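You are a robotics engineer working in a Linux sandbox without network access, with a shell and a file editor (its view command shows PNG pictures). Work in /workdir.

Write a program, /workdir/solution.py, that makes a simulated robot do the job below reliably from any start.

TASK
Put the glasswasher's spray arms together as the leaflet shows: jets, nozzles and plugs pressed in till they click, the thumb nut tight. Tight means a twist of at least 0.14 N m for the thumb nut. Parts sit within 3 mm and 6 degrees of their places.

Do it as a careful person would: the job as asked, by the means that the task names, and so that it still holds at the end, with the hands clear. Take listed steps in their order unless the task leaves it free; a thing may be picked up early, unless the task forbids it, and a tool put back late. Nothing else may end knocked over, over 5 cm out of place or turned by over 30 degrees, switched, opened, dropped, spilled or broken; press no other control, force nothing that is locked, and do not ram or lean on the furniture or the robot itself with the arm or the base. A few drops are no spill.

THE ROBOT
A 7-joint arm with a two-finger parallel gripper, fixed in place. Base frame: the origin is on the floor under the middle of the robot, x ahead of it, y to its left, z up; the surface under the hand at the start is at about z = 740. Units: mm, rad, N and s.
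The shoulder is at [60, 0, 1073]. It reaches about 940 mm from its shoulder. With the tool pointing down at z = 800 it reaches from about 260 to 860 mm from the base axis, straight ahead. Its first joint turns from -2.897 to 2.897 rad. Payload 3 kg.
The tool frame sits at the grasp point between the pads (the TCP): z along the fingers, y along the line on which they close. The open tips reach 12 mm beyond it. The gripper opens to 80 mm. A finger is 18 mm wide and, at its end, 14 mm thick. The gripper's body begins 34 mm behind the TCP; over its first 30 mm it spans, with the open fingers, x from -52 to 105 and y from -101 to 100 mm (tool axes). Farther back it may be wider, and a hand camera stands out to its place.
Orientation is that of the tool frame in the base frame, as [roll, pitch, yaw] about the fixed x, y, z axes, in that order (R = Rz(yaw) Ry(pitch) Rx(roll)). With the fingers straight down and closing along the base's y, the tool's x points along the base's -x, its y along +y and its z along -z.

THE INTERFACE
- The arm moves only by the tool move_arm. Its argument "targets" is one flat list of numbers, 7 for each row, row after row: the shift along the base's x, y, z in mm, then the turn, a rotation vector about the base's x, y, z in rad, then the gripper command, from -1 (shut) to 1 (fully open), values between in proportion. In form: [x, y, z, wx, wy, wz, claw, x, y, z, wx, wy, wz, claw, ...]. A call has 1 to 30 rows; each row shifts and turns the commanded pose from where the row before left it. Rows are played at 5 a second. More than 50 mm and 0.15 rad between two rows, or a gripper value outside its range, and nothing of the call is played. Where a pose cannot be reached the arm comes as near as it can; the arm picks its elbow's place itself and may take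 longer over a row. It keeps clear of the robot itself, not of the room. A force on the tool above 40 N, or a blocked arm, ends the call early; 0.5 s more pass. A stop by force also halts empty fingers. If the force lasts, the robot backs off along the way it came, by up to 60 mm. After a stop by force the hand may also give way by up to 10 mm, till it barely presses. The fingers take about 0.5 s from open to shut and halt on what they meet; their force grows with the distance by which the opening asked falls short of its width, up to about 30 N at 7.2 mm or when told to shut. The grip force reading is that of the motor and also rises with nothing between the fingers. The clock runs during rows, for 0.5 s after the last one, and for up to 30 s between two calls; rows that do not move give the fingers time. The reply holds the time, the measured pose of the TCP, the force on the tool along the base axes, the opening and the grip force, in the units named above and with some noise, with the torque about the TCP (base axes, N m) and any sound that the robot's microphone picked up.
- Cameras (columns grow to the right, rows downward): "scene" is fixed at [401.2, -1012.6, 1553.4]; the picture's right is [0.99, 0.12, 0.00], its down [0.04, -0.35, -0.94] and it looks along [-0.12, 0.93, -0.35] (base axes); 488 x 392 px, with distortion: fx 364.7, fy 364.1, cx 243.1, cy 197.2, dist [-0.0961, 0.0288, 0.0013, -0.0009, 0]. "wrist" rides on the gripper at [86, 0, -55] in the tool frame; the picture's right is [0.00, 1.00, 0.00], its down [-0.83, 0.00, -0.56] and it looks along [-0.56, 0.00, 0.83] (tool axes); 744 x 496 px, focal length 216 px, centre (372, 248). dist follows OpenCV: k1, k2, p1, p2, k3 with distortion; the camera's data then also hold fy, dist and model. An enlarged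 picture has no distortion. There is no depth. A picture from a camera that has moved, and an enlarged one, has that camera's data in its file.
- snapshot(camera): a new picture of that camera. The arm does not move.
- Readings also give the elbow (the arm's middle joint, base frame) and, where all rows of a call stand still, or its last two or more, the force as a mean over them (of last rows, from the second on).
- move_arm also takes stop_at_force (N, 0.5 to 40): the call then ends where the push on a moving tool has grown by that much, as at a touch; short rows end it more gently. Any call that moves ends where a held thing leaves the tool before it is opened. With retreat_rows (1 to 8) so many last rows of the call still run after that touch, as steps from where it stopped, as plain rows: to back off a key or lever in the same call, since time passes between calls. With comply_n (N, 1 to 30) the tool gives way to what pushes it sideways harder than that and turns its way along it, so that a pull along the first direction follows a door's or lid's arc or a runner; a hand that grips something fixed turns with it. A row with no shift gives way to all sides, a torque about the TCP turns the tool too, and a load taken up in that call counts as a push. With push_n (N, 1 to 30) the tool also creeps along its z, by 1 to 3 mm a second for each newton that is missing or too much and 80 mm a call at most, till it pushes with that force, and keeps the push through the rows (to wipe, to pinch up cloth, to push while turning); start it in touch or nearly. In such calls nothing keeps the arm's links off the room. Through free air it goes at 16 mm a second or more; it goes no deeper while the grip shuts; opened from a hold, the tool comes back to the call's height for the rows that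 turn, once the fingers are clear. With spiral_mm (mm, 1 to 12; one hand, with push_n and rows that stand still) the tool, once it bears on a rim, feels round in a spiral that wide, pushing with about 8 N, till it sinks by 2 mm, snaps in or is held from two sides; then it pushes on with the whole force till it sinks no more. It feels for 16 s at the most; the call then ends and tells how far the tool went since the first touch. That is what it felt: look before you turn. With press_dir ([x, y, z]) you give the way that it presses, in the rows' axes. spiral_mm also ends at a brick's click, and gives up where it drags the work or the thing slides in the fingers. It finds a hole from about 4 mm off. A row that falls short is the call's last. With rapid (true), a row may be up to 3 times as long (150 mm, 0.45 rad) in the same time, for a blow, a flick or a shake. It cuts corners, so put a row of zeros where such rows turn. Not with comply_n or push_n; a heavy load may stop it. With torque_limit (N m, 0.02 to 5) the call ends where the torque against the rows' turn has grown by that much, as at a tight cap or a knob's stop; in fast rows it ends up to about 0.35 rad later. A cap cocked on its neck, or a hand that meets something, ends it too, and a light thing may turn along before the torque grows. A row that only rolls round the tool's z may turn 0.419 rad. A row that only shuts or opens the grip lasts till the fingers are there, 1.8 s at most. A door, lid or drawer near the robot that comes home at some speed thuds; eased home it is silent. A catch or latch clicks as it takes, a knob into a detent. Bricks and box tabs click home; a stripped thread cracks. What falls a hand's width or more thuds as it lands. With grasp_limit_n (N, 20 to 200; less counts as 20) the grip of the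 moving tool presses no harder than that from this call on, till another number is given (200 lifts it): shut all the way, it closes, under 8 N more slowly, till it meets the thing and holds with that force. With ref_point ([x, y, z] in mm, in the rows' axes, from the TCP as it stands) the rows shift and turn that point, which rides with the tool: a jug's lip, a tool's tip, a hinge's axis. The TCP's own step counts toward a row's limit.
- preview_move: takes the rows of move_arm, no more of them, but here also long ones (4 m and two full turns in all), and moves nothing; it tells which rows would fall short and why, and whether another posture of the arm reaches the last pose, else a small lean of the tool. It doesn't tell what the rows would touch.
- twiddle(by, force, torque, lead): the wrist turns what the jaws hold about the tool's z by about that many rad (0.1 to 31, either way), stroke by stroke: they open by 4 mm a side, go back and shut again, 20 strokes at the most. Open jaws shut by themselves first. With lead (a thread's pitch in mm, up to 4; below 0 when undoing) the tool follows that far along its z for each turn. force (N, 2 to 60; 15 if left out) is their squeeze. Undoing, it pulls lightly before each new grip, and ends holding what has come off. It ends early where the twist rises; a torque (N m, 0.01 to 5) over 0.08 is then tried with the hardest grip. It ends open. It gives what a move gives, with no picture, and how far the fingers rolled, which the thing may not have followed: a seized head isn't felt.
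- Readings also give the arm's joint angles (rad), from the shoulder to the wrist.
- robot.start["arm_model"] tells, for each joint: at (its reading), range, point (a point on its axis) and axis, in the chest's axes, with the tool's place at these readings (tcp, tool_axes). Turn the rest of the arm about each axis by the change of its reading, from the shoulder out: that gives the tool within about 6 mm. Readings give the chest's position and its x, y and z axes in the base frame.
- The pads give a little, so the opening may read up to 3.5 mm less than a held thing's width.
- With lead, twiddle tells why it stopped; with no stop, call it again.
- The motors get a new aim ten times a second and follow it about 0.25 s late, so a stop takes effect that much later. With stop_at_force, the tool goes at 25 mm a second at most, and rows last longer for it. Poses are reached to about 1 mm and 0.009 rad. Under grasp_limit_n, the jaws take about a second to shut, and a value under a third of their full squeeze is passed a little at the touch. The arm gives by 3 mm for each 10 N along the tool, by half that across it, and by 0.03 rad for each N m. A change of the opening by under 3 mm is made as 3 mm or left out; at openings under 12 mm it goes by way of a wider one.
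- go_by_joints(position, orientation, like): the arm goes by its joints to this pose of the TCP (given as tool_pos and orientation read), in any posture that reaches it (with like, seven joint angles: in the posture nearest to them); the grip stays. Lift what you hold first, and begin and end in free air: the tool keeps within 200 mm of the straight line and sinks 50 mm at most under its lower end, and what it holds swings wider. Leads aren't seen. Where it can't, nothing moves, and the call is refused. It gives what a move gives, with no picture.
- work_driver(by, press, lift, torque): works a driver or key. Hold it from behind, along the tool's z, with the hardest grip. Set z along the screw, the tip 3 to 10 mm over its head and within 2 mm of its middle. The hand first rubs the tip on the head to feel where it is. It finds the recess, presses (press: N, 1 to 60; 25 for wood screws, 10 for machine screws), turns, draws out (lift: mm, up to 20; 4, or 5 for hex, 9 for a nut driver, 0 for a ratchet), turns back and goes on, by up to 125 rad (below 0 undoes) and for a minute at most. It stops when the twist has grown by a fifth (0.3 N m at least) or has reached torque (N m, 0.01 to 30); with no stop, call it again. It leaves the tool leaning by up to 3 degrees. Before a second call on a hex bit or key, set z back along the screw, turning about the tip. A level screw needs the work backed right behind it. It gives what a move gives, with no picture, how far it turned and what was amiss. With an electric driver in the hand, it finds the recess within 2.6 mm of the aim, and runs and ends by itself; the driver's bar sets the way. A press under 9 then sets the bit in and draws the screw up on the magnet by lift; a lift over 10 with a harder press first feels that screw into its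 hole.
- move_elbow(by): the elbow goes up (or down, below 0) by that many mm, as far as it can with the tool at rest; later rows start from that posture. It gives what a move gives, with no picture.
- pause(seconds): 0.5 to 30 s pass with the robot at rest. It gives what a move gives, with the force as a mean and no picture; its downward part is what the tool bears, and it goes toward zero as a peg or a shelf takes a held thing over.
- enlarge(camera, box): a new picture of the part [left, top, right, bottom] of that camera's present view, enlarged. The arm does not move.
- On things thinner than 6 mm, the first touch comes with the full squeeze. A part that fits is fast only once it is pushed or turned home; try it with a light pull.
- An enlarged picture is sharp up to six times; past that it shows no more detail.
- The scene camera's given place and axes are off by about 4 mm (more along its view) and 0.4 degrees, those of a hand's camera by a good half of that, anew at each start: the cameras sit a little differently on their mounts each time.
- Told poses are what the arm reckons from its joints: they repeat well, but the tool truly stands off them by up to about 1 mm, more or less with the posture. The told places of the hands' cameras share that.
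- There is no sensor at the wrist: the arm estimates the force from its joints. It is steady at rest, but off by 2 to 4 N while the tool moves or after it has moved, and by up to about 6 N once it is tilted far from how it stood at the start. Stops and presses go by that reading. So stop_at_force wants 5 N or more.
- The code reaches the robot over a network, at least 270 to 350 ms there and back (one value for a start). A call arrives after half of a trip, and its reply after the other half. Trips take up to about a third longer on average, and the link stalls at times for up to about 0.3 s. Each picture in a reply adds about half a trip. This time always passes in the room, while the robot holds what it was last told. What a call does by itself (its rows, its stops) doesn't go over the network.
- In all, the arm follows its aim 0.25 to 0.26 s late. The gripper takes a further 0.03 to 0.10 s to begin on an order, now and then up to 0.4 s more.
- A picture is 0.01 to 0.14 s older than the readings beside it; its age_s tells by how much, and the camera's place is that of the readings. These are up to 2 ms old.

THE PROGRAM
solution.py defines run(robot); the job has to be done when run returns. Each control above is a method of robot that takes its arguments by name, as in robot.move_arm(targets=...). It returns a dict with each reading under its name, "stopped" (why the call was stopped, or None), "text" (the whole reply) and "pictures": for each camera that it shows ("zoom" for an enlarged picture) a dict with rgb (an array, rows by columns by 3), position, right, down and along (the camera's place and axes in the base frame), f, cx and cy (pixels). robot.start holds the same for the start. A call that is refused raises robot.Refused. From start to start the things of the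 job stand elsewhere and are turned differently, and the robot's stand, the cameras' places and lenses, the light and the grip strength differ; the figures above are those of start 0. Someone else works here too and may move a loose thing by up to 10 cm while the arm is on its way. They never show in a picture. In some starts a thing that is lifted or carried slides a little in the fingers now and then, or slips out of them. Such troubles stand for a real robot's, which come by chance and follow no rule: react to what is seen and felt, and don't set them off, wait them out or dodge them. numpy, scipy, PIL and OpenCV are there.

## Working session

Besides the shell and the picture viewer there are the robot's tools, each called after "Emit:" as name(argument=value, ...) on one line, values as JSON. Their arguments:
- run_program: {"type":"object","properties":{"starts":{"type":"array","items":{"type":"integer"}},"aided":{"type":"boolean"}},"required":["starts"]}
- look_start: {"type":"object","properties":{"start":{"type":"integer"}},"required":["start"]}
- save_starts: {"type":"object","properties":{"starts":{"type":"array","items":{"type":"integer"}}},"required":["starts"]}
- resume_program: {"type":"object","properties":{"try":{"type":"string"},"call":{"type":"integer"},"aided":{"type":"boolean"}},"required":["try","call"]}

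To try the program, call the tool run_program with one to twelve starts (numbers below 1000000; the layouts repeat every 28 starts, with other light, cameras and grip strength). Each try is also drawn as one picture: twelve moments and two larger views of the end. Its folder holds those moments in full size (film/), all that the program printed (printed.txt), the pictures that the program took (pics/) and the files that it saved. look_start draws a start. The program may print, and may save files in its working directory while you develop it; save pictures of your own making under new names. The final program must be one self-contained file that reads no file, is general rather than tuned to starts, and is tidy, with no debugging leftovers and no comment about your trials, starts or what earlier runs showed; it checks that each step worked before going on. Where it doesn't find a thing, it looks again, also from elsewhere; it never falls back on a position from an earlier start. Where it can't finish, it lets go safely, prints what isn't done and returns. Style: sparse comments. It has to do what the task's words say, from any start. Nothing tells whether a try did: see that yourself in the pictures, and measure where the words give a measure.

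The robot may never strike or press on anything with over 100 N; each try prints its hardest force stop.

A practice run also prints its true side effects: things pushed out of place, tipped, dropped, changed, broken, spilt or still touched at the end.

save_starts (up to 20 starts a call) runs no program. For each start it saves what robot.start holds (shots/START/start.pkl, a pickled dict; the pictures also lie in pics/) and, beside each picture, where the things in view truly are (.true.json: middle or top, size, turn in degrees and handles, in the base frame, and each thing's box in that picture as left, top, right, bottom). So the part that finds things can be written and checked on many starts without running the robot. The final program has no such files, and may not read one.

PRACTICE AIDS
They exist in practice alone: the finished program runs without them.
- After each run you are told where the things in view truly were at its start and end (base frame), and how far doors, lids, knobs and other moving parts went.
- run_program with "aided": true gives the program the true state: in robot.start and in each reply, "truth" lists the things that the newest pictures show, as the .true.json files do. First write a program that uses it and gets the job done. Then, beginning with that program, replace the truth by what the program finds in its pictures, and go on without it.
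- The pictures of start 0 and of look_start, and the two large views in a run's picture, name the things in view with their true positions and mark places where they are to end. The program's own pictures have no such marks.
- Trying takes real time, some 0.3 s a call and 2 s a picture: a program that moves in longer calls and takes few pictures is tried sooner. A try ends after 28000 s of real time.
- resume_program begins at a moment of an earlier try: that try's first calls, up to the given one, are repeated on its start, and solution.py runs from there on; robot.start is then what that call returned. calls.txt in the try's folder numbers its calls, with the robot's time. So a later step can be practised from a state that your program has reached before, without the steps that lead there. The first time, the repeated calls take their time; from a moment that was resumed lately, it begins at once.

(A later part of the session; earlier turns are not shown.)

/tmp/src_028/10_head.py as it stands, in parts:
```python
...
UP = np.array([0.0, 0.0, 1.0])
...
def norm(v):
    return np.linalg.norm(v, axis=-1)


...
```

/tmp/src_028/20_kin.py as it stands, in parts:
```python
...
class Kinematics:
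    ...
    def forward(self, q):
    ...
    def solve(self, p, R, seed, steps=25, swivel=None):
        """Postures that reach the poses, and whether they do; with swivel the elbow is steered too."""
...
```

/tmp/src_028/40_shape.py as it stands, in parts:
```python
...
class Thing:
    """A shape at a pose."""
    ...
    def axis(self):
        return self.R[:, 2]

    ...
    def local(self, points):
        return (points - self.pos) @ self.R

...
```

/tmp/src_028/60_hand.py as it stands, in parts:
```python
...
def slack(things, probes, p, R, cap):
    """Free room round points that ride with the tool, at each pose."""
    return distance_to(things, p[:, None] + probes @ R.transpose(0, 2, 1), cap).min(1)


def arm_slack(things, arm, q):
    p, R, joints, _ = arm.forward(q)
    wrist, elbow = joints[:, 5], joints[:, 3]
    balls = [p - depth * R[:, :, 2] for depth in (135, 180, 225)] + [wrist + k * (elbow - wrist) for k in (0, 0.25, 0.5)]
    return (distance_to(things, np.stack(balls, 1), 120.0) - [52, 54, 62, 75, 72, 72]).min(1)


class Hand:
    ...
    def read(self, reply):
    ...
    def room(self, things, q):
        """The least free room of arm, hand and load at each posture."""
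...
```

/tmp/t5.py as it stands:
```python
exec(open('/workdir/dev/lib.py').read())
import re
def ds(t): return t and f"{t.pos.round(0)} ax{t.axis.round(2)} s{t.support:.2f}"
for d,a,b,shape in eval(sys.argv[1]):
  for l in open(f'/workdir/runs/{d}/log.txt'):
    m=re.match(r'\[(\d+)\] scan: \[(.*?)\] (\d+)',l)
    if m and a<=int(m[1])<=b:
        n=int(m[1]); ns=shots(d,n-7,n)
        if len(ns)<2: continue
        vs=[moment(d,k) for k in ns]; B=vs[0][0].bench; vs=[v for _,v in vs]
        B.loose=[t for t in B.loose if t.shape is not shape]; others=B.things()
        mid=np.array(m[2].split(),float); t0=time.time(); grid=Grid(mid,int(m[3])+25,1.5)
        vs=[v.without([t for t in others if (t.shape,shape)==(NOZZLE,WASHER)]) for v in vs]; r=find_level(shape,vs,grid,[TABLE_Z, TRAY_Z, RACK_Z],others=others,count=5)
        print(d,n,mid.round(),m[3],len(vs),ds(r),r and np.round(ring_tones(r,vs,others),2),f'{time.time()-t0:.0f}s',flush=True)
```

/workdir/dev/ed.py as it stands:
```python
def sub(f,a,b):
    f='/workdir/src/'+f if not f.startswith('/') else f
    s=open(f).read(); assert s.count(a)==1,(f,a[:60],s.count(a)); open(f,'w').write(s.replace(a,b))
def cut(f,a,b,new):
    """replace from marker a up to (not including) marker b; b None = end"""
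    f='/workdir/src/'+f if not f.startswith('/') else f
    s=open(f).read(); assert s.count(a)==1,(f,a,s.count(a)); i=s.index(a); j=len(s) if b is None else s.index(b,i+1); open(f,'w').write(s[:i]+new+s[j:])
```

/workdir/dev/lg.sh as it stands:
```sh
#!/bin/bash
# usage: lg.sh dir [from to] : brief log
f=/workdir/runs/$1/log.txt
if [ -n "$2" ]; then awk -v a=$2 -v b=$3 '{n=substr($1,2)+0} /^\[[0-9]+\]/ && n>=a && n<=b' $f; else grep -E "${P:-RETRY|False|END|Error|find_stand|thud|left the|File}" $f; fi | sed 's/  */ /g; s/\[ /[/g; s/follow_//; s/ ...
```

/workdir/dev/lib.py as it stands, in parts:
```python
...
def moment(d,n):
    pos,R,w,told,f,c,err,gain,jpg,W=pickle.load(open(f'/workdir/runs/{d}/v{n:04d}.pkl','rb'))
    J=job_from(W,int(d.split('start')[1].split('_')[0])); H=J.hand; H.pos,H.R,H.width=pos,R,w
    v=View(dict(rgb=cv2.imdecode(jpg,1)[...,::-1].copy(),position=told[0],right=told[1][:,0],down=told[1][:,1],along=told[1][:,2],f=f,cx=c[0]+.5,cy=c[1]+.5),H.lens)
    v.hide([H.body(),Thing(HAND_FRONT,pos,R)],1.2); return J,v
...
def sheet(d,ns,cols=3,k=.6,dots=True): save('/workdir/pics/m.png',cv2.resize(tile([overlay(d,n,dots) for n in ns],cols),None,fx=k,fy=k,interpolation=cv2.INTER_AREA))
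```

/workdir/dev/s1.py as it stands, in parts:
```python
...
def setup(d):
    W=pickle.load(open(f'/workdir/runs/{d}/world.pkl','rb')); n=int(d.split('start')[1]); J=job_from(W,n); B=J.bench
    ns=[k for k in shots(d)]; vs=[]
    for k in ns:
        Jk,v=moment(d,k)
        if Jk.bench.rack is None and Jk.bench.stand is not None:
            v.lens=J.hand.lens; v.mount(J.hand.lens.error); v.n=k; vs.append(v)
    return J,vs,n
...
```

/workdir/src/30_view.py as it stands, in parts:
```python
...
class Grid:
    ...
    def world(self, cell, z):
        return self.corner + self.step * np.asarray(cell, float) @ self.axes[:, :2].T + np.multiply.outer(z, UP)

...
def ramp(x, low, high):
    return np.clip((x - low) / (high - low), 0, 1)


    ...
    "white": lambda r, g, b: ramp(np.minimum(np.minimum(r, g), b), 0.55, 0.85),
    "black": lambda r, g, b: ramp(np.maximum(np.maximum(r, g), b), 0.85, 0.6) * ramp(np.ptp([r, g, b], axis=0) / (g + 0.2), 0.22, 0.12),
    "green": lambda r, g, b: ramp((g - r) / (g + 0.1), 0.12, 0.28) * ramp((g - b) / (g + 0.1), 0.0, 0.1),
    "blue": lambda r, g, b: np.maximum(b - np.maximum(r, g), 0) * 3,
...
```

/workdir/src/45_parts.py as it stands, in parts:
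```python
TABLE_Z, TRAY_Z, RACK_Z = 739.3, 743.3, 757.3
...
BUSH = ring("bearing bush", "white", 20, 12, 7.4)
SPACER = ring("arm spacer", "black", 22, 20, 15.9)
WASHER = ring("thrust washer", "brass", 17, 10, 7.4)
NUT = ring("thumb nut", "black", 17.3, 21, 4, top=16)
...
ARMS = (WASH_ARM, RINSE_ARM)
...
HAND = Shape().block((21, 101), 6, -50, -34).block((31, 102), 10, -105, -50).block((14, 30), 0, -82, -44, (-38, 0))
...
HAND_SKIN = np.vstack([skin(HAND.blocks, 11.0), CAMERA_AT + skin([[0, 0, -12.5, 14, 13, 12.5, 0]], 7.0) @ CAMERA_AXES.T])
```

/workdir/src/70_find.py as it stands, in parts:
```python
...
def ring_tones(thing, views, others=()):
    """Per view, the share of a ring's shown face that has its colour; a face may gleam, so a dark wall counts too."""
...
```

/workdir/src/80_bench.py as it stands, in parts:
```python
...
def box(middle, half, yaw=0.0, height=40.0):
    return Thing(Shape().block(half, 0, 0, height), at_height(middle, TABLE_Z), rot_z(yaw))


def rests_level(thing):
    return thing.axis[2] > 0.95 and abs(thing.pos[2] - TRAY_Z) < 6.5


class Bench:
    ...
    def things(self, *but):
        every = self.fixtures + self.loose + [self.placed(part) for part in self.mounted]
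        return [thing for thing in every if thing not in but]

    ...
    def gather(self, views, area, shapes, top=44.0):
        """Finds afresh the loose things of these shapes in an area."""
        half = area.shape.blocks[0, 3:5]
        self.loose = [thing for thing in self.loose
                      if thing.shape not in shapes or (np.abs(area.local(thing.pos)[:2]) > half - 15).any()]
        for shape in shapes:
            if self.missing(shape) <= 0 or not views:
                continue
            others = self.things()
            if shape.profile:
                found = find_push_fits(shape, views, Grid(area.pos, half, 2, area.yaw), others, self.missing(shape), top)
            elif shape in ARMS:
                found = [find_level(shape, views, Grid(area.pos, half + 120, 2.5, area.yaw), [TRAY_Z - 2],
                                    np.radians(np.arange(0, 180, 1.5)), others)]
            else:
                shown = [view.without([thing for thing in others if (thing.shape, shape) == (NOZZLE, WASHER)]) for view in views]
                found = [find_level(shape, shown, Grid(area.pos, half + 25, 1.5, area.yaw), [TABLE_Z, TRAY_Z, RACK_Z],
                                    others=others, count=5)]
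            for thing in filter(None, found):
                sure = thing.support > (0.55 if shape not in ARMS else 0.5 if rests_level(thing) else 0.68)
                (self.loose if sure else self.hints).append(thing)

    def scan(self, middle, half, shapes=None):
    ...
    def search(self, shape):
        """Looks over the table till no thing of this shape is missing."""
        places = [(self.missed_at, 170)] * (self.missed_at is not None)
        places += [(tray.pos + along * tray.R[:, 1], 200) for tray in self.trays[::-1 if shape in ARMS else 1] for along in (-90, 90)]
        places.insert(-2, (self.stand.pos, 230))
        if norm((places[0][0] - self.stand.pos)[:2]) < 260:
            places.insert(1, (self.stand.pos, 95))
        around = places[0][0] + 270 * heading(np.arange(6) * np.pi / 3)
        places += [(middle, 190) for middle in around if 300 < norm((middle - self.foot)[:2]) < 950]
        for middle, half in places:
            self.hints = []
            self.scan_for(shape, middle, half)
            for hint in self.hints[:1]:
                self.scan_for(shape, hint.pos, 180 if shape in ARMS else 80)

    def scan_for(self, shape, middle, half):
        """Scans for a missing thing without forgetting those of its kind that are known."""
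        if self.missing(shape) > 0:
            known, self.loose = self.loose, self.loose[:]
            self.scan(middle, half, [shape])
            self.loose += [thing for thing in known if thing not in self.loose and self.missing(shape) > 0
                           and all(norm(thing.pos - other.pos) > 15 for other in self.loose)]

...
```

View /workdir/pics/m.png

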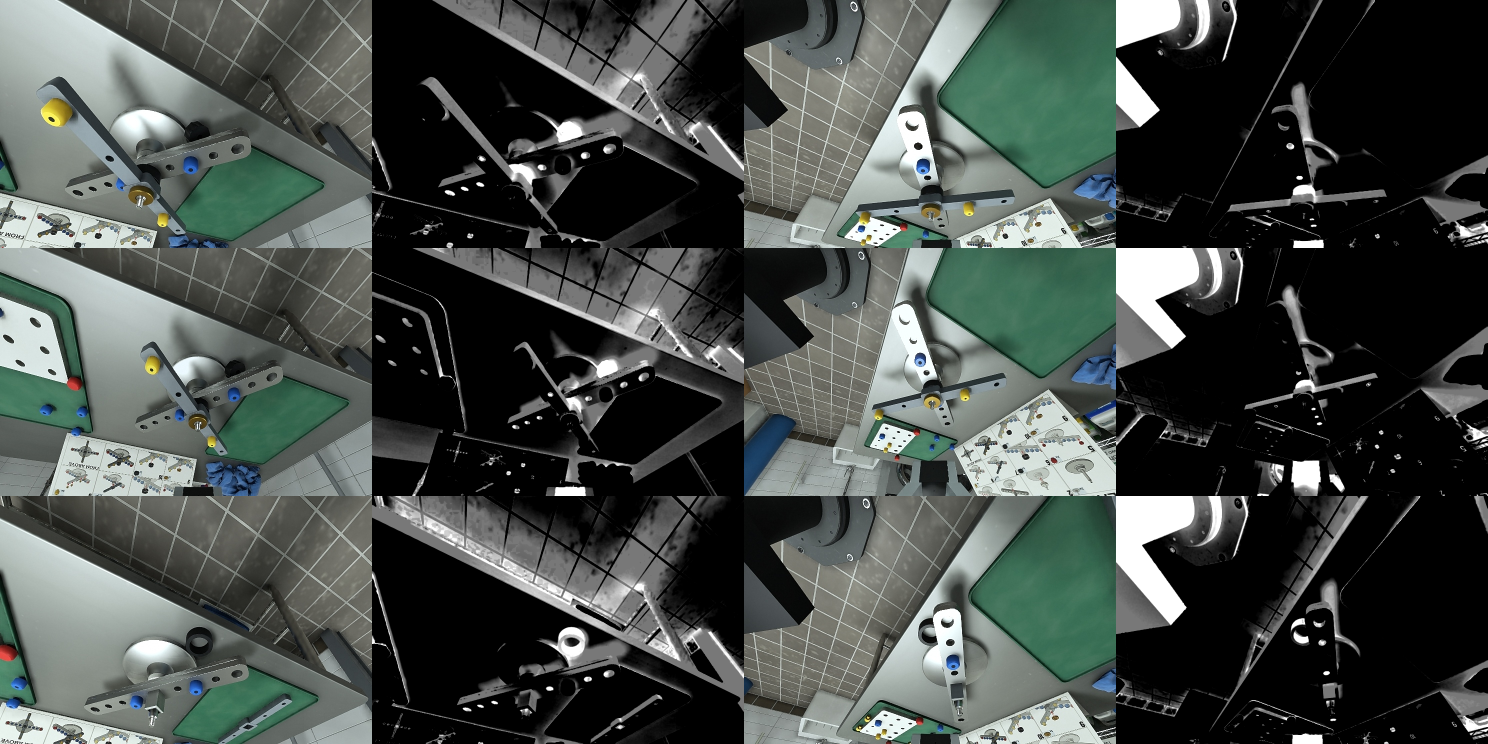

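```bash
cd /workdir; cat > /tmp/e1.py <<'E'
exec(open('/workdir/dev/ed.py').read())
cut('30_view.py','    "black":','    "green":','''    "black": lambda r, g, b: (np.interp(np.max([r, g, b], 0), [0.28, 0.48, 0.62, 0.85], [1, 0.45, 0.45, 0])
                              * ramp(np.ptp([r, g, b], axis=0) / (g + 0.2), 0.22, 0.12)),
''')
E
python3 /tmp/e1.py; cat > dev/s2.py <<'E'
import sys; sys.path.insert(0,'/workdir/dev')
from s1 import *
for d in sys.argv[1:]:
    J,vs,n=setup(d); B=J.bench; t0=time.time(); R=[BUSH,SPACER,WASHER,NUT]; old=[t for t in B.loose if t.shape in R]; B.loose=[t for t in B.loose if t.shape in ARMS]
    B.gather(vs,box(B.trays[0].pos,(290,320),B.trays[0].yaw),R)
    print(d,len(vs),f'{time.time()-t0:.0f}s',[(t.shape.name.split()[1],round(t.support,2),round(float(np.mean(ring_tones(t,vs))),2),round(float(min([norm(t.pos-o.pos) for o in old if o.shape is t.shape]+[99])),1)) for t in B.loose if t.shape in R],flush=True)
E
(OMP_NUM_THREADS=1 python3 /tmp/t5.py "[('028_start1',196,215,SPACER),('028_start1',491,600,NUT)]"; cd runs; OMP_NUM_THREADS=1 python3 ../dev/s2.py 026_start5* ) & (cd runs; OMP_NUM_THREADS=1 python3 ../dev/s2.py 027_* 026_start6* > /tmp/o2); wait; cat /tmp/o2
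```

```text
028_start1 204 [213. 452. 931.] 170 4 [209. 446. 739.] ax[-0. -0.  1.] s0.87 [0.99 0.75 1.   0.09] 1s
028_start1 499 [225. 500. 928.] 170 4 [215. 486. 754.] ax[-0.02  0.83  0.55] s0.61 [0.57 0.96] 15s
028_start1 507 [299. 483. 739.] 95 4 [252. 475. 773.] ax[ 0.02 -0.82 -0.58] s0.60 [0.58 0.98] 15s
028_start1 515 [546. 227. 740.] 200 4 [335. 404. 840.] ax[-0.16  0.99  0.06] s0.63 [0.98 0.8 ] 9s
028_start1 523 [679. 349. 740.] 200 4 None None 9s
028_start1 531 [299. 483. 739.] 230 4 [150. 229. 762.] ax[ 0.    0.93 -0.37] s0.39 [0.75 1.  ] 11s
028_start1 539 [130. 653. 739.] 200 4 [211. 497. 753.] ax[ 0.29 -0.7   0.66] s0.60 [0.89 0.72 1.  ] 14s
028_start1 570 [216. 492. 748.] 80 4 [210. 474. 767.] ax[ 0.46  0.07 -0.89] s0.82 [1.   1.   0.97 1.  ] 15s
028_start1 600 [144. 622. 767.] 70 4 [136. 623. 761.] ax[0.9  0.43 0.01] s0.90 [0.99 0.86 0.82 0.8 ] 13s
026_start54 6 23s [('bush', np.float64(0.88), 1.0, 0.1), ('spacer', np.float32(0.56), 0.49, 0.1), ('washer', np.float32(0.87), 0.83, 0.2), ('nut', np.float32(0.89), 0.73, 1.5)]
026_start55 6 6s [('bush', np.float32(0.88), 0.94, 0.2), ('spacer', np.float32(0.83), 0.65, 0.3), ('washer', np.float32(0.91), 1.0, 0.2), ('nut', np.float32(0.91), 0.84, 0.8)]
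026_start56 6 20s [('bush', np.float32(0.88), 1.0, 0.2), ('spacer', np.float32(0.56), 0.49, 0.1), ('washer', np.float32(0.92), 1.0, 0.1), ('nut', np.float32(0.86), 0.73, 1.3)]
026_start57 6 20s [('bush', np.float32(0.87), 1.0, 0.2), ('washer', np.float32(0.87), 0.83, 0.2), ('nut', np.float32(0.81), 0.65, 0.9)]
027_start58 6 33s [('bush', np.float32(0.89), 1.0, 0.5), ('washer', np.float32(0.89), 1.0, 0.6), ('nut', np.float32(0.76), 0.64, 0.2)]
027_start66 6 19s [('bush', np.float32(0.9), 1.0, 0.1), ('spacer', np.float32(0.7), 0.55, 0.1), ('washer', np.float32(0.9), 1.0, 0.3), ('nut', np.float32(0.87), 0.67, 0.3)]
027_start67 6 6s [('bush', np.float32(0.85), 1.0, 0.5), ('spacer', np.float32(0.86), 0.87, 0.1), ('washer', np.float32(0.87), 0.83, 2.1), ('nut', np.float32(0.86), 0.86, 0.2)]
027_start68 6 6s [('bush', np.float32(0.87), 1.0, 0.2), ('spacer', np.float32(0.92), 0.74, 0.3), ('washer', np.float64(0.86), 1.0, 0.4), ('nut', np.float32(0.89), 0.91, 0.5)]
027_start69 6 39s [('bush', np.float32(0.8), 1.0, 0.8), ('spacer', np.float32(0.76), 0.65, 0.1), ('washer', np.float32(0.86), 0.92, 0.3), ('nut', np.float32(0.77), 0.75, 0.6)]
027_start70 6 49s [('bush', np.float32(0.74), 1.0, 0.2), ('spacer', np.float32(0.56), 0.7, 6.1), ('washer', np.float32(0.9), 1.0, 0.2)]
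027_start71 6 5s [('bush', np.float32(0.88), 1.0, 0.1), ('spacer', np.float32(0.91), 0.82, 0.1), ('washer', np.float32(0.9), 0.85, 0.3), ('nut', np.float32(0.91), 0.95, 0.0)]
027_start72 6 20s [('bush', np.float32(0.85), 1.0, 0.4), ('spacer', np.float32(0.55), 0.45, 0.3), ('washer', np.float32(0.9), 0.99, 0.3), ('nut', np.float32(0.86), 0.66, 0.4)]
027_start73 6 5s [('bush', np.float32(0.87), 1.0, 0.1), ('spacer', np.float32(0.85), 0.85, 0.1), ('washer', np.float32(0.88), 0.94, 0.1), ('nut', np.float32(0.9), 0.93, 0.1)]
027_start74 6 19s [('bush', np.float32(0.81), 1.0, 0.2), ('spacer', np.float32(0.8), 0.65, 0.1), ('washer', np.float32(0.85), 1.0, 0.2), ('nut', np.float32(0.82), 0.78, 0.2)]
027_start75 6 21s [('bush', np.float32(0.8), 1.0, 0.2), ('spacer', np.float32(0.55), 0.47, 0.2), ('washer', np.float64(0.91), 1.0, 0.5), ('nut', np.float32(0.81), 0.69, 0.1)]
027_start91 6 5s [('bush', np.float32(0.81), 1.0, 0.4), ('spacer', np.float32(0.91), 0.75, 0.3), ('washer', np.float64(0.89), 0.95, 0.3), ('nut', np.float32(0.82), 0.88, 0.2)]
026_start60 6 32s [('bush', np.float32(0.76), 1.0, 0.1), ('spacer', np.float32(0.85), 0.73, 0.3), ('washer', np.float32(0.84), 1.0, 0.4), ('nut', np.float32(0.79), 0.68, 1.4)]
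026_start61 6 35s [('bush', np.float32(0.87), 1.0, 0.3), ('washer', np.float32(0.87), 1.0, 0.6), ('nut', np.float32(0.8), 0.67, 0.9)]
026_start62 6 34s [('bush', np.float32(0.82), 1.0, 0.2), ('washer', np.float32(0.84), 1.0, 0.2), ('nut', np.float32(0.77), 0.65, 1.5)]
026_start63 6 35s [('bush', np.float32(0.89), 1.0, 0.2), ('spacer', np.float32(0.58), 0.49, 0.1), ('washer', np.float64(0.9), 0.95, 0.1), ('nut', np.float32(0.75), 0.69, 1.2)]
026_start64 6 20s [('bush', np.float32(0.94), 1.0, 0.2), ('spacer', np.float32(0.65), 0.57, 0.2), ('washer', np.float32(0.89), 0.89, 0.3), ('nut', np.float32(0.82), 0.65, 1.0)]
026_start65 6 6s [('bush', np.float32(0.93), 1.0, 0.5), ('spacer', np.float32(0.87), 0.69, 0.6), ('washer', np.float32(0.9), 0.96, 0.3), ('nut', np.float32(0.85), 0.82, 1.8)]Traceback (most recent call last):
  File "/workdir/runs/../dev/s2.py", line 4, in <module>
    J,vs,n=setup(d); B=J.bench; t0=time.time(); R=[BUSH,SPACER,WASHER,NUT]; old=[t for t in B.loose if t.shape in R]; B.loose=[t for t in B.loose if t.shape in ARMS]
           ~~~~~^^^
  File "/workdir/dev/s1.py", line 4, in setup
    W=pickle.load(open(f'/workdir/runs/{d}/world.pkl','rb')); n=int(d.split('start')[1]); J=job_from(W,n); B=J.bench
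                  ~~~~^^^^^^^^^^^^^^^^^^^^^^^^^^^^^^^^^^^^^
FileNotFoundError: [Errno 2] No such file or directory: '/workdir/runs/026_start58/world.pkl'
```

```bash
cd /workdir; W=200 dev/lg.sh 028_start16 74 100; grep -E "^\[(8[5-9]|9[0-9])\]" runs/028_start16/full.txt | cut -c1-330
```

```text
[76] DROPPED jet [17.87 -58.2 154.82]
[76] RETRY in mount: test drop | [24.7 599.6 894.7] w0.0 None
[84] scan: [24.7 599.6 894.7] 170 new: [jet [115.8 602.7 750.8] t90 s0.96] gone: [] 
[84] next_plan: clock 178.8 jet [115.8 602.7 750.8] t90 s0.96 cost 1.65 w21 tilts -14/76 held [-9. 0. 11.] lift 3.0 seat [-73. 0.] at [-6. 586. 808.] 
[87] loose: True d[0.87 0.31 -0.08] a0.8 s0.97 
[89] loose: True d[-0.24 0.07 -0.42] a0.7 s0.95 
[93] take: w19.4 
[95] RETRY in bring: stopped on the way | [-5.2 587.6 882.1] w19.4 None
[96] RETRY in bring: stopped on the way | [-5.2 587.7 882.1] w19.4 None
[97] read: [-0.2 582.2 872.9] F[1.7 -0.2 -0.3] w19.4 the force on the tool passed its limit at 44 N (the readings are from 
[97] RETRY in set_down: stopped on the way | [-0.2 582.2 872.9] w19.4 the force on the tool passed its limit at 44 N (the readings are from after the stop); the commanded pose is now the measured one
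[99] load: d[-3.68 -0.67 -1.21] r0.1 s1.00 
[99] stand: True d[-3.25 0.36 -0.16] r[0.02 -0.05 -8.89] s0.45 
[85] 183.9 [127.5 605.9 825. ] F[2.4 0.1 0.4] M[-0.06  0.32  0.1 ] w0.0 
[86] 185.2 [127.4 605.8 824.7] F[2.5 0.1 0.6] M[-0.06  0.33  0.1 ] w27.0 
[88] 189.6 [128.1 605.9 782.4] F[1.3 1.3 0.4] M[-0.17  0.21  0.22] w27.0 
[90] 193.2 [128.1 605.5 758.3] F[ 2.  -0.1  1.7] M[-0.08  0.12  0.13] w27.0 
[91] 194.5 [128.  605.4 758.3] F[ 2.  -0.2  1.3] M[-0.05  0.17  0.14] w19.4 
[92] 196.2 [128.4 605.5 772.2] F[ 2.3 -0.1  0.7] M[-0.01  0.24 -0.01] w19.4 
[93] 197.7 [128.7 605.1 823.3] F[ 0.9  1.2 -0.4] M[-0.15  0.14  0.11] w19.4 
[94] 199.4 [128.1 605.7 868.8] F[ 3.3 -0.6  1.2] M[0.06 0.34 0.12] w19.4 
[95] 205.1 [ -5.2 587.6 882.1] F[-10.5  -3.7  31.2] M[ 2.6  -2.04  1.03] w19.4 
[96] 206.2 [ -5.2 587.7 882.1] F[-10.5  -3.3  31.2] M[ 2.61 -2.04  0.98] w19.4 
[97] 208.0 [ -0.2 582.2 872.9] F[ 1.7 -0.2 -0.3] M[0.2  0.07 0.2 ] w19.4 the force on the tool passed its limit a
[98] 209.3 [  2.  585.5 868.7] F[1.2 0.6 0.7] M[ 0.17 -0.01  0.34] w19.4 
```

```bash
cd /workdir; cat > /tmp/e1.py <<'E'
exec(open('/workdir/dev/ed.py').read())
cut('30_view.py','    "black":','    "green":','''    "black": lambda r, g, b: ramp(np.max([r, g, b], 0), 0.85, 0.6) * ramp(np.ptp([r, g, b], axis=0) / (g + 0.2), 0.22, 0.12),
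''')
sub('80_bench.py','''                sure = thing.support > (0.55 if shape not in ARMS else 0.5 if rests_level(thing) else 0.68)
                (self.loose if sure else self.hints).append(thing)
''','''                least = (0.5 if shape in ARMS else 0.55) if rests_level(thing) else 0.62 if half.max() < 100 else 0.69
                (self.loose if thing.support > least else self.hints).append(thing)
''')
sub('80_bench.py','''    return thing.axis[2] > 0.95 and abs(thing.pos[2] - TRAY_Z) < 6.5
''','''    return thing.axis[2] > 0.95 and TABLE_Z - 3 < thing.pos[2] < RACK_Z + 3
''')
cut('80_bench.py','''        for middle, half in places:''','    def scan_for','''        for middle, half in places:
            for hint in [hint for hint in self.hints if hint.shape is shape][-1:]:
                self.scan_for(shape, hint.pos, 180 if shape in ARMS else 80)
            self.hints = [hint for hint in self.hints if hint.shape is not shape]
            self.scan_for(shape, middle, half)

''')
E
python3 /tmp/e1.py; sed -n 90,100p runs/028_start16/calls.txt | cut -c1-400; ls runs/028_start16/film; cat > /tmp/a2.py <<'E'
exec(open('/workdir/dev/lib.py').read())
J,v=moment('028_start16',99); H=J.hand; B=J.bench
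print(H.pos,H.R,B.stand.pos,np.degrees(B.stand.yaw)); print(H.arm.forward(H.q)[2]); print([(getattr(t.shape,'name',''),t.pos.round()) for t in B.fixtures])
print(H.room(B.things(),H.q[None]), arm_slack(B.things(),H.arm,H.q[None]), Thing(HAND,H.pos,H.R).local(B.stand.world(132*UP)))
sheet('028_start16',[99],1,1)
E
OMP_NUM_THREADS=1 python3 /tmp/a2.py
```

```text
90 193.2 s move_arm
91 194.5 s move_arm
92 196.2 s move_arm
93 197.7 s move_arm
94 199.4 s move_arm
95 205.1 s go_by_joints
96 206.2 s go_by_joints
97 208.0 s go_by_joints
98 209.3 s go_by_joints
99 209.7 s enlarge
100 211.5 s move_arm
00_0s.png
01_66s.png
02_99s.png
03_124s.png
04_185s.png
05_260s.png
06_379s.png
07_539s.png
08_753s.png
09_883s.png
10_1034s.png
11_1249s.png
[  2.  585.5 868.7] [[-0.24  0.07 -0.97]
 [ 0.02  1.    0.07]
 [ 0.97 -0.   -0.24]] [  6.83 657.8  739.88] 79.88983717386387
[[[  60.2    -0.1  1073.  ]
  [  60.2    -0.1  1073.  ]
  [ 118.41  188.39 1319.92]
  [ 130.83  251.75 1268.59]
  [ 180.69  523.78  989.67]
  [ 180.69  523.78  989.67]
  [  98.47  577.91  892.17]]]
[('', array([  0.,   0., 739.])), ('', array([130., 862., 739.])), ('', array([-400.,  997.,  739.])), ('', array([291., 555., 757.])), ('', array([290., 635., 739.])), ('', array([-271.,  643.,  739.]))]
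[10.08] [45.] [ 3.43 72.5  -0.39]
```

View /workdir/pics/m.png

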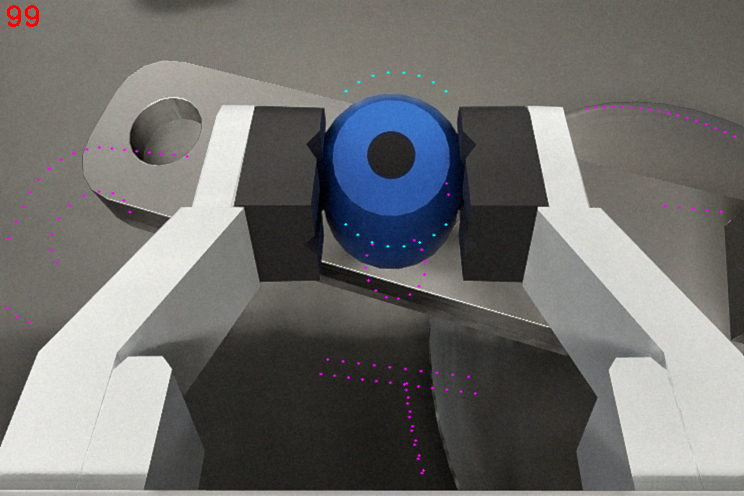

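```bash
cd /workdir; cat > /tmp/a2.py <<'E'
exec(open('/workdir/dev/lib.py').read())
J,v=moment('028_start16',99); H=J.hand; q1=H.q; load=H.load
J0,v=moment('028_start16',89); H=J0.hand; B=J0.bench; print(B.stand.pos, np.degrees(B.stand.yaw)); print(H.R, H.q, q1)
q0=H.arm.solve(np.array([[128.1,605.7,868.8]]),H.R[None],H.q)[0][0]
q1=H.arm.solve(np.array([[-5.5,586,868.8]]),J.hand.R[None],q1)[0][0]
qs=np.linspace(q0,q1,21); H.width=19.4; H.claw=-1
p,R=H.arm.forward(qs)[:2]
for a,b,r in zip(p,R,H.room(B.things(),qs)): print(a.round(),b[:,2].round(2),b[:,1].round(2),round(r,1),Thing(HAND,a,b).local(B.stand.world(132*UP)).round())
print(q0,q1)
E
OMP_NUM_THREADS=1 python3 /tmp/a2.py; cat src/20_kin.py; grep -c "stopped on the way |" runs/02[5-8]*/log.txt | grep -v ":0"
```

```text
[  6.83 657.8  739.88] 79.88983717386387
[[ 0.93  0.26 -0.24]
 [ 0.25 -0.97 -0.07]
 [-0.25  0.   -0.97]] [ 1.4   0.68  0.02  1.87  0.33  0.74 -2.25] [1.27 0.67 0.08 1.9  1.27 1.41 0.58]
[128. 606. 869.] [-0.24 -0.07 -0.97] [ 0.26 -0.97  0.  ] 30.0 [-101.  -82.   23.]
[122. 601. 863.] [-0.29 -0.09 -0.95] [ 0.1  -0.99  0.06] 30.0 [-107.  -68.   20.]
[115. 596. 859.] [-0.34 -0.1  -0.94] [-0.06 -0.99  0.13] 30.0 [-112.  -53.   18.]
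[108. 591. 855.] [-0.39 -0.11 -0.92] [-0.21 -0.95  0.21] 30.0 [-115.  -38.   16.]
[101. 587. 851.] [-0.43 -0.12 -0.89] [-0.35 -0.89  0.29] 30.0 [-116.  -24.   13.]
[ 93. 583. 848.] [-0.48 -0.13 -0.87] [-0.47 -0.8   0.38] 30.0 [-115.  -10.   11.]
[ 85. 580. 846.] [-0.53 -0.13 -0.84] [-0.57 -0.68  0.46] 30.0 [-113.    4.    9.]
[ 78. 577. 844.] [-0.57 -0.13 -0.81] [-0.64 -0.54  0.54] 30.0 [-109.   17.    7.]
[ 70. 575. 842.] [-0.62 -0.13 -0.78] [-0.69 -0.39  0.61] 30.0 [-104.   29.    5.]
[ 62. 573. 842.] [-0.66 -0.13 -0.74] [-0.71 -0.22  0.67] 30.0 [-97.  41.   3.]
[ 54. 572. 842.] [-0.7  -0.12 -0.7 ] [-0.7  -0.05  0.71] 30.0 [-89.  50.   2.]
[ 47. 571. 842.] [-0.74 -0.11 -0.66] [-0.67  0.12  0.73] 30.0 [-81.  59.   0.]
[ 40. 571. 843.] [-0.78 -0.1  -0.62] [-0.62  0.29  0.73] 30.0 [-71.  66.  -1.]
[ 32. 571. 845.] [-0.81 -0.08 -0.58] [-0.55  0.45  0.71] 27.6 [-61.  72.  -2.]
[ 26. 572. 847.] [-0.84 -0.07 -0.54] [-0.47  0.59  0.66] 23.5 [-51.  76.  -3.]
[ 19. 573. 850.] [-0.87 -0.05 -0.49] [-0.37  0.71  0.59] 20.2 [-41.  78.  -4.]
[ 13. 575. 853.] [-0.9  -0.03 -0.44] [-0.27  0.82  0.5 ] 21.2 [-31.  80.  -5.]
[  8. 577. 856.] [-0.92 -0.01 -0.39] [-0.18  0.9   0.4 ] 24.5 [-22.  79.  -6.]
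[  3. 579. 860.] [-0.94  0.02 -0.34] [-0.08  0.96  0.27] 24.1 [-13.  78.  -7.]
[ -2. 583. 864.] [-0.96  0.04 -0.29] [0.   0.99 0.14] 23.7 [-5. 76. -7.]
[ -5. 586. 869.] [-0.97  0.07 -0.24] [ 0.07  1.   -0.  ] 22.7 [ 2. 73. -8.]
[ 1.41  0.51 -0.    1.89  0.3   0.88 -2.21] [1.28 0.67 0.09 1.9  1.28 1.4  0.58]
MAST, HEAD = np.array([-174.0, 186.0]), np.array([-115.0, 175.0, 1550.0])


class Kinematics:
    """Forward and inverse kinematics of the arm, for many postures at once."""

    def __init__(self, start):
        model = start["arm_model"]
        axes, origin = np.array(start["chest axes"]).T, np.array(start["chest position"])
        self.points = np.array(model["point"]) @ axes.T + origin
        self.axes = unit(np.array(model["axis"]) @ axes.T)
        self.tcp = axes @ model["tcp"] + origin
        self.tool = Rotation.from_matrix(axes @ np.array(model["tool_axes"]).T).as_matrix()
        self.zero = np.array(model["at"])
        self.low, self.high = np.array(model["range"]).T
        self.cross = np.cross(np.eye(3), self.axes[:, None, :])
        self.shoulder = self.points[0]

    def forward(self, q):
        d = (np.atleast_2d(q) - self.zero)[..., None, None]
        turns = np.eye(3) + np.sin(d) * self.cross + (1 - np.cos(d)) * (self.cross @ self.cross)
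        R, t = np.broadcast_to(np.eye(3), (len(d), 3, 3)), np.zeros((len(d), 3))
        points, axes = [], []
        for i in range(7):
            points.append(R @ self.points[i] + t)
            axes.append(R @ self.axes[i])
            R = R @ turns[:, i]
            t = points[-1] - R @ self.points[i]
        return R @ self.tcp + t, R @ self.tool, np.stack(points, 1), np.stack(axes, 1)

    def linearise(self, q, p, R):
        here, frame, points, axes = self.forward(q)
        jac = np.concatenate([np.cross(axes, here[:, None] - points) / 400, axes], 2)
        return np.hstack([(p - here) / 400, rotvec(R @ frame.transpose(0, 2, 1))]), jac

    def solve(self, p, R, seed, steps=25, swivel=None):
        """Postures that reach the poses, and whether they do; with swivel the elbow is steered too."""
        q = np.array(np.broadcast_to(seed, (len(p), 7)))
        for k in range(steps):
            error, jac = self.linearise(q, p, R)
            flat = jac.transpose(0, 2, 1)
            inverse = jac @ np.linalg.inv(flat @ jac + (2e-3 if k < steps - 4 else 2e-4) * np.eye(6))
            move = inverse @ error[..., None]
            if swivel is not None and k < steps - 4:
                pull = np.maximum(self.low + 0.5 - q, 0) - np.maximum(q - self.high + 0.5, 0)
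                pull[:, 2] -= 0.5 * (q[:, 2] - swivel)
                move += 0.5 * (np.eye(7) - inverse @ flat) @ pull[..., None]
            move = move[..., 0]
            move /= np.maximum(1, np.abs(move).max(1, keepdims=True) / 0.5)
            q = np.clip(q + move, self.low + 0.03, self.high - 0.03)
        return q, norm(self.linearise(q, p, R)[0]) < 0.004

    def postures(self, p, R):
        """Elbow-up postures for the poses."""
        azimuth = bearing(p - self.shoulder)
        side = R[:, :, 1]
        spin = wrap(bearing(side) - np.pi / 2 - azimuth - 0.78) + 0.78
        seed = np.tile([0.0, 0.3, 0.0, 1.8, 0.0, 1.0, 0.0], (len(p), 1))
        seed[:, 0], seed[:, 6] = azimuth, np.clip(-spin, self.low[6] + 0.2, self.high[6] - 0.2)
        q, reached = self.solve(p, R, seed, swivel=0.0)
        for swivel in (0.35, 0.7, 1.05):
            tight = reached & (self.own_room(q) < 15)
            if tight.any():
                q[tight], reached[tight] = self.solve(p[tight], R[tight], q[tight], swivel=swivel)
        return q, reached & (self.own_room(q) > 0)

    def own_room(self, q):
        """Spare distance from the forearm to the robot's mast and head."""
        joints = self.forward(q)[2]
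        limb = np.linspace(joints[:, 3], joints[:, 5], 8, axis=1)
        return np.minimum(norm(limb[..., :2] - MAST) - 110, norm(limb - HEAD) - 210).min(1)

    def ease(self, q):
        """Room to the nearest joint limit, and distance from a singular posture."""
        jac = self.linearise(q, np.zeros(3), np.eye(3))[1]
        room = np.minimum(q - self.low, self.high - q).min(1)
        return room, np.linalg.svd(jac, compute_uv=False)[:, -1]


runs/026_start55/log.txt:1
runs/026_start60/log.txt:1
runs/026_start63/log.txt:1
runs/026_start65/log.txt:1
runs/027_start58/log.txt:1
runs/027_start72/log.txt:1
runs/027_start73/log.txt:1
runs/028_start16/log.txt:3
```

```bash
cd /workdir; grep -n "passed its limit" runs/02[678]*/log.txt | cut -c1-150; n=$(grep -m1 "passed its limit" runs/028_start19/log.txt | sed 's/^\[\([0-9]*\)\].*/\1/'); W=190 dev/lg.sh 028_start19 $((n-12)) $((n+4)); W=190 P="turn_arms|out of reach" dev/lg.sh 028_start24
```

```text
runs/026_start59/log.txt:54:[103] read: [444.3 449.8 851.6] F[-1.5 -3.3  0.5] w27.3 stopped in row 3: the force on the tool passed its limit at 49 N (
runs/026_start60/log.txt:102:[235] read: [387.8 377.  819.5] F[-2.  -7.7  0.4] w19.6 the force on the tool passed its limit at 40 N (the readings are 
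runs/026_start60/log.txt:103:[235] RETRY in bring: stopped on the way | [387.8 377.  819.5] w19.6 the force on the tool passed its limit at 40 N (the 
runs/026_start61/log.txt:213:[521] read: [300.  537.4 755.3] F[ 2.5 -0.7 -1.2] w22.7 stopped in row 1: the force on the tool passed its limit at 40 N 
runs/027_start58/log.txt:127:[289] read: [  8.9 610.3 863.7] F[-0.3 -0.9  4.8] w40.2 stopped in row 6: the force on the tool passed its limit at 54 N 
runs/027_start91/log.txt:226:[546] read: [419.2 426.1 772.2] F[-0.5 -0.8 -0.8] w0.0 stopped in row 9: the force on the tool passed its limit at 40 N (
runs/028_start16/log.txt:57:[97] read: [ -0.2 582.2 872.9] F[ 1.7 -0.2 -0.3] w19.4 the force on the tool passed its limit at 44 N (the readings are fr
runs/028_start16/log.txt:58:[97] RETRY in set_down: stopped on the way | [ -0.2 582.2 872.9] w19.4 the force on the tool passed its limit at 44 N (the
runs/028_start19/log.txt:154:[421] read: [161.5 451.2 754.8] F[0.9 0.6 0.6] w15.5 stopped in row 1: the force on the tool passed its limit at 40 N (th
[412] scan: [174.89 458.29 747.83] 70 new: [nozzle [174.1 458.3 748.1] t89 s0.92] gone: [] 
[412] next_plan: clock 1053.2 nozzle [174.1 458.3 748.1] t89 s0.92 cost 1.43 w17 tilts -21/68 held [-10. 0. 12.] lift 3.0 seat [0. 65.] at [3. 585. 844.] 
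[417] loose: True d[-0.67 -0.17 -0.01] a0.4 s0.92 
[419] loose: True d[0.29 -0. -0.22] a1.0 s0.89 
[421] read: [161.5 451.2 754.8] F[0.9 0.6 0.6] w15.5 stopped in row 1: the force on the tool passed its limit at 40 N (the 
[423] take: w15.5 
[552] turn_arms: 0.80 {} yaw -0.41 
[658] turn_arms: 0.80 {} yaw 0.40 
[738] RETRY in turn_arms: pose out of reach | [239.7 685.4 1014.8] w54.6 None
[738] RETRY in turn_arms: pose out of reach | [239.7 685.4 1014.8] w54.6 None
[738] RETRY in turn_arms: pose out of reach | [239.7 685.4 1014.8] w54.6 None
[738] RETRY in turn_arms: pose out of reach | [239.7 685.4 1014.8] w54.6 None
[738] RETRY in turn_arms: pose out of reach | [239.7 685.4 1014.8] w54.6 None
[738] RETRY in turn_arms: pose out of reach | [239.7 685.4 1014.8] w54.6 None
[738] RETRY in turn_arms: pose out of reach | [239.7 685.4 1014.8] w54.6 None
[738] RETRY in turn_arms: pose out of reach | [239.7 685.4 1014.8] w54.6 None
[738] RETRY in turn_arms: pose out of reach | [239.7 685.4 1014.8] w54.6 None
[738] RETRY in turn_arms: pose out of reach | [239.7 685.4 1014.8] w54.6 None
```

```bash
cd /workdir; W=200 dev/lg.sh 026_start60 222 240; grep -E "^\[(23[0-6])\]" runs/026_start60/full.txt | cut -c1-130;  sed -n 230,237p runs/026_start60/calls.txt; W=200 dev/lg.sh 027_start58 275 292; grep -E "^\[(28[6-9])\]" runs/027_start58/full.txt | cut -c1-130; W=200 dev/lg.sh 026_start59 92 105
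```

```text
[223] scan: [355.96 309.43 753.51] 70 new: [jet [353.3 313.4 749.8] t91 s0.94] gone: [] 
[223] next_plan: clock 428.5 jet [353.3 313.4 749.8] t91 s0.94 cost 1.65 w21 tilts -15/76 held [-9. 0. 11.] lift 3.0 seat [106. 0.] at [493. 485. 807.] 
[228] loose: True d[0. 0.15 -0.14] a0.6 s0.97 
[230] loose: True d[-0.25 0.17 -0.39] a0.2 s0.95 
[234] take: w19.6 
[235] read: [387.8 377. 819.5] F[-2. -7.7 0.4] w19.6 the force on the tool passed its limit at 40 N (the readings are from 
[235] RETRY in bring: stopped on the way | [387.8 377. 819.5] w19.6 the force on the tool passed its limit at 40 N (the readings are from after the stop); the commanded pose is now the measured one
[239] load: d[-3.26 0.88 -0.62] r-0.7 s1.00 
[239] stand: True d[-0.31 0.03 -0.42] r[0.04 0.06 -0.55] s0.91 
[231] 447.6 [363.6 308.1 757.6] F[-1.1 -0.8 -0.2] M[ 0.2  -0.07  0.03] w26.4 
[232] 448.7 [363.7 307.7 757.6] F[-1.5 -0.8 -0.5] M[ 0.22 -0.04  0.  ] w19.6 
[233] 450.3 [363.3 307.9 771.4] F[ 0.2  0.2 -2.5] M[0.04 0.19 0.03] w19.6 
[234] 451.7 [363.5 308.2 822.2] F[-0.1 -1.6 -1.1] M[ 0.16  0.08 -0.06] w19.6 
[235] 456.0 [387.8 377.  819.5] F[-2.  -7.7  0.4] M[0.86 0.16 0.26] w19.6 the force on the tool passed its limit a
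[236] 457.9 [387.7 378.3 914.6] F[-1.2 -1.  -4.3] M[-0.17  0.13 -0.03] w19.6 
230 444.5 s enlarge
231 447.6 s move_arm
232 448.7 s move_arm
233 450.3 s move_arm
234 451.7 s move_arm
235 456.0 s go_by_joints
236 457.9 s move_arm
237 461.2 s go_by_joints
[275] read: [7.7 615.2 861. ] F[0.5 0.3 1.9] w40.2 TOUCH
[276] read: [7.7 615.9 861.7] F[0.4 -0.9 5.1] w40.2 TOUCH
[280] read: [8.7 606.9 851. ] F[-1.1 2.9 0.9] w40.2 TOUCH
[281] read: [8.5 608.4 849.1] F[0. 3. 1.9] w40.2 TOUCH
[285] read: [4.5 630.4 871.1] F[0. 3.3 1.3] w40.2 TOUCH
[286] read: [4.2 632.4 868.4] F[-1.5 4.9 1.6] w40.2 TOUCH
[289] read: [8.9 610.3 863.7] F[-0.3 -0.9 4.8] w40.2 stopped in row 6: the force on the tool passed its limit at 54 N (the 
[290] read: [8.9 608.7 862. ] F[-0.2 -1.2 3.5] w40.2 TOUCH
[291] read: [8.9 609.2 862.9] F[-0.5 0.6 1.3] w40.2 TOUCH
[286] 616.5 [  4.2 632.4 868.4] F[-1.5  4.9  1.6] M[-0.15 -0.02 -0.08] w40.2 stopped in row 3: the force on the tool 
[287] 618.1 [  4.9 630.6 911.7] F[-0.3  1.8  0.5] M[ 0.01  0.1  -0.21] w40.2 
[288] 619.7 [  8.3 608.6 912. ] F[0.  2.8 0.2] M[ 0.07  0.24 -0.05] w40.2 
[289] 622.2 [  8.9 610.3 863.7] F[-0.3 -0.9  4.8] M[ 0.3   0.08 -0.1 ] w40.2 stopped in row 6: the force on the tool 
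[93] read: [442.7 447.8 841.9] F[1.8 -0.6 -1.4] w27.3 TOUCH
[94] read: [442.5 447.9 841.7] F[-2.6 -2.6 5.6] w27.3 TOUCH
[98] read: [455. 464.7 877.1] F[1.6 -1.8 1.6] w27.3 TOUCH
[99] read: [454.5 464.8 877.5] F[2.7 0.3 -1.1] w27.3 TOUCH
[103] read: [444.3 449.8 851.6] F[-1.5 -3.3 0.5] w27.3 stopped in row 3: the force on the tool passed its limit at 49 N (the 
[104] read: [444.9 449.5 851.2] F[1.9 -0.8 -1.5] w27.3 TOUCH
```

```bash
cd /workdir; cat > /tmp/a2.py <<'E'
exec(open('/workdir/dev/lib.py').read())
d='026_start60'
J,v=moment(d,239); q1=J.hand.q; p1=J.hand.pos
J0,v=moment(d,230); H=J0.hand; B=J0.bench; print(B.stand.pos, np.degrees(B.stand.yaw),p1)
q0=H.arm.solve(np.array([[363.5,308.2,822.2]]),H.R[None],H.q)[0][0]
qs=np.linspace(q0,q1,21); H.width=19.4; H.claw=-1
p,R=H.arm.forward(qs)[:2]
th=B.things()
for a,b,r,q in zip(p,R,H.room(th,qs),qs): print(a.round(),b[:,2].round(2),b[:,1].round(2),round(r,1),slack(th,HAND_SKIN,a[None],b[None],99.).round(),arm_slack(th,H.arm,q[None]).round())
print(q0,q1)
E
OMP_NUM_THREADS=1 python3 /tmp/a2.py; grep -E "^\[(23[5-9])\]" runs/026_start60/full.txt | cut -c1-500
```

```text
[387.52 486.89 738.92] -1.0819380331630146 [494.6 476.1 867.6]
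[364. 308. 822.] [-0.21  0.14 -0.97] [-0.53 -0.85 -0.  ] 30.0 [81.] [45.]
[365. 313. 820.] [-0.24  0.17 -0.96] [-0.68 -0.73  0.05] 30.0 [80.] [45.]
[367. 318. 819.] [-0.27  0.2  -0.94] [-0.81 -0.58  0.11] 30.0 [74.] [45.]
[369. 324. 817.] [-0.29  0.24 -0.93] [-0.89 -0.41  0.18] 30.0 [69.] [45.]
[372. 331. 816.] [-0.31  0.28 -0.91] [-0.94 -0.23  0.25] 30.0 [59.] [45.]
[374. 339. 816.] [-0.33  0.33 -0.88] [-0.94 -0.05  0.33] 30.0 [45.] [45.]
[377. 347. 815.] [-0.35  0.37 -0.86] [-0.9   0.12  0.42] 30.0 [35.] [45.]
[380. 356. 816.] [-0.36  0.42 -0.83] [-0.82  0.28  0.5 ] 29.3 [29.] [45.]
[384. 365. 816.] [-0.36  0.47 -0.8 ] [-0.7   0.42  0.57] 26.7 [27.] [45.]
[389. 375. 818.] [-0.37  0.52 -0.77] [-0.56  0.54  0.63] 25.3 [25.] [45.]
[394. 385. 820.] [-0.36  0.57 -0.73] [-0.39  0.62  0.68] 25.8 [26.] [45.]
[400. 395. 822.] [-0.36  0.63 -0.69] [-0.2   0.68  0.71] 27.1 [27.] [45.]
[407. 405. 825.] [-0.34  0.67 -0.65] [-0.    0.69  0.72] 30.0 [32.] [45.]
[415. 416. 828.] [-0.33  0.72 -0.61] [0.19 0.68 0.71] 30.0 [33.] [45.]
[423. 426. 833.] [-0.3   0.77 -0.56] [0.38 0.64 0.67] 30.0 [37.] [45.]
[433. 436. 837.] [-0.28  0.81 -0.51] [0.55 0.57 0.61] 30.0 [43.] [45.]
[444. 445. 842.] [-0.25  0.85 -0.46] [0.7  0.49 0.52] 26.4 [53.] [45.]
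[455. 454. 848.] [-0.21  0.89 -0.41] [0.82 0.39 0.42] 24.0 [60.] [45.]
[468. 462. 854.] [-0.17  0.92 -0.36] [0.91 0.28 0.29] 24.2 [56.] [45.]
[481. 470. 861.] [-0.13  0.95 -0.3 ] [0.97 0.18 0.15] 30.0 [52.] [45.]
[495. 476. 868.] [-0.08  0.97 -0.24] [1.   0.08 0.  ] 30.0 [48.] [45.]
[ 0.78  0.22 -0.01  2.55  0.54  0.5  -2.31] [0.54 0.59 0.08 2.04 1.91 1.07 0.47]
[235] 456.0 [387.8 377.  819.5] F[-2.  -7.7  0.4] M[0.86 0.16 0.26] w19.6 the force on the tool passed its limit a
[236] 457.9 [387.7 378.3 914.6] F[-1.2 -1.  -4.3] M[-0.17  0.13 -0.03] w19.6 
[237] 461.2 [494.3 476.3 914.8] F[0.6 2.6 1.1] M[-0.2  -0.08  0.25] w19.6 
[238] 463.9 [494.6 476.1 867.6] F[0.6 1.5 1. ] M[-0.18 -0.09  0.05] w19.6 
```

```bash
cd /workdir; cat > solution.py <<'E'
import cv2
def run(robot):
    print(robot.start["text"])
    r = robot.snapshot(camera="wrist")
    cv2.imwrite("w.png", r["pictures"]["wrist"]["rgb"][..., ::-1])
    print(r["text"])
E
```

```text
(no output)
```

Emit:
resume_program(try="028_start16", call=95)

```text
start 16: the program ran to its end; ended at 206 s after 1 calls; force stops 0; side effects: arms wash jet is still touched; arms hub is still touched; picture: runs/029_start16/film.png
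truly, at the start (base frame, mm): spray arm hub middle [6.0, 658.0, 806.0], turned 23.0 degrees; wash arm middle [-218.0, 647.0, 772.0], turned 97.0 degrees; rinse arm middle [-317.0, 636.0, 753.0], turned 97.0 degrees; bearing bush middle [207.0, 652.0, 750.0], turned 125.0 degrees; arm spacer middle [314.0, 662.0, 754.0], turned -21.0 degrees; thrust washer middle [204.0, 774.0, 749.0], turned -32.0 degrees; wash jet middle [283.0, 743.0, 756.0], turned 129.0 degrees; wash jet middle [367.0, 477.0, 759.0], turned 57.0 degrees; wash jet middle [178.0, 535.0, 756.0], turned 56.0 degrees; wash jet middle [265.0, 555.0, 761.0], turned 0.0 degrees; wash jet middle [402.0, 576.0, 756.0], turned -57.0 degrees; wash jet middle [406.0, 720.0, 756.0], turned -18.0 degrees; end plug middle [167.0, 714.0, 763.0], turned 56.0 degrees; end plug middle [146.0, 811.0, 752.0], turned -135.0 degrees; rinse nozzle middle [252.0, 477.0, 755.0], turned 92.0 degrees; rinse nozzle middle [365.0, 510.0, 762.0], turned 0.0 degrees
truly, at the end (base frame, mm): spray arm hub middle [31.0, 670.0, 826.0], turned 12.0 degrees; wash arm middle [36.0, 670.0, 835.0], turned 69.0 degrees; rinse arm middle [-317.0, 636.0, 753.0], turned 97.0 degrees; bearing bush middle [23.0, 671.0, 803.0], turned 77.0 degrees; arm spacer middle [314.0, 662.0, 754.0], turned -21.0 degrees; thrust washer middle [204.0, 774.0, 749.0], turned -32.0 degrees; wash jet middle [283.0, 743.0, 756.0], turned 129.0 degrees; wash jet middle [367.0, 477.0, 759.0], turned 58.0 degrees; wash jet middle [-11.0, 589.0, 873.0], turned 49.0 degrees; wash jet middle [406.0, 720.0, 756.0], turned -18.0 degrees; end plug middle [167.0, 714.0, 763.0], turned 56.0 degrees; end plug middle [146.0, 811.0, 752.0], turned -135.0 degrees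; thumb nut middle [390.0, 655.0, 754.0], turned 86.0 degrees; arm tray middle [-272.0, 641.0, 745.0], turned 7.0 degrees; jet tray middle [290.0, 635.0, 749.0], turned 0.0 degrees; spray arm leaflet middle [116.0, 959.0, 873.0], turned 3.0 degrees
clock: 205.1
tool_pos: [-5.5, 587.6, 882.2]
orientation: [2.839, -1.269, -2.88]
force: [-10.5, -3.7, 31.2]
moment: [2.6, -2.04, 1.03]
width: 19.4
gripper_force: 34.2
joint angles: [1.281, 0.637, 0.096, 1.904, 1.243, 1.379, 0.525]
elbow: [125.1, 245.9, 1278.2]
chest position: [-0.3, -0.7, 1072.8]
chest axes: [[1.0, 0.0, 0.0003], [0.0, 1.0, 0.0008], [-0.0003, -0.0008, 1.0]]
taken
```

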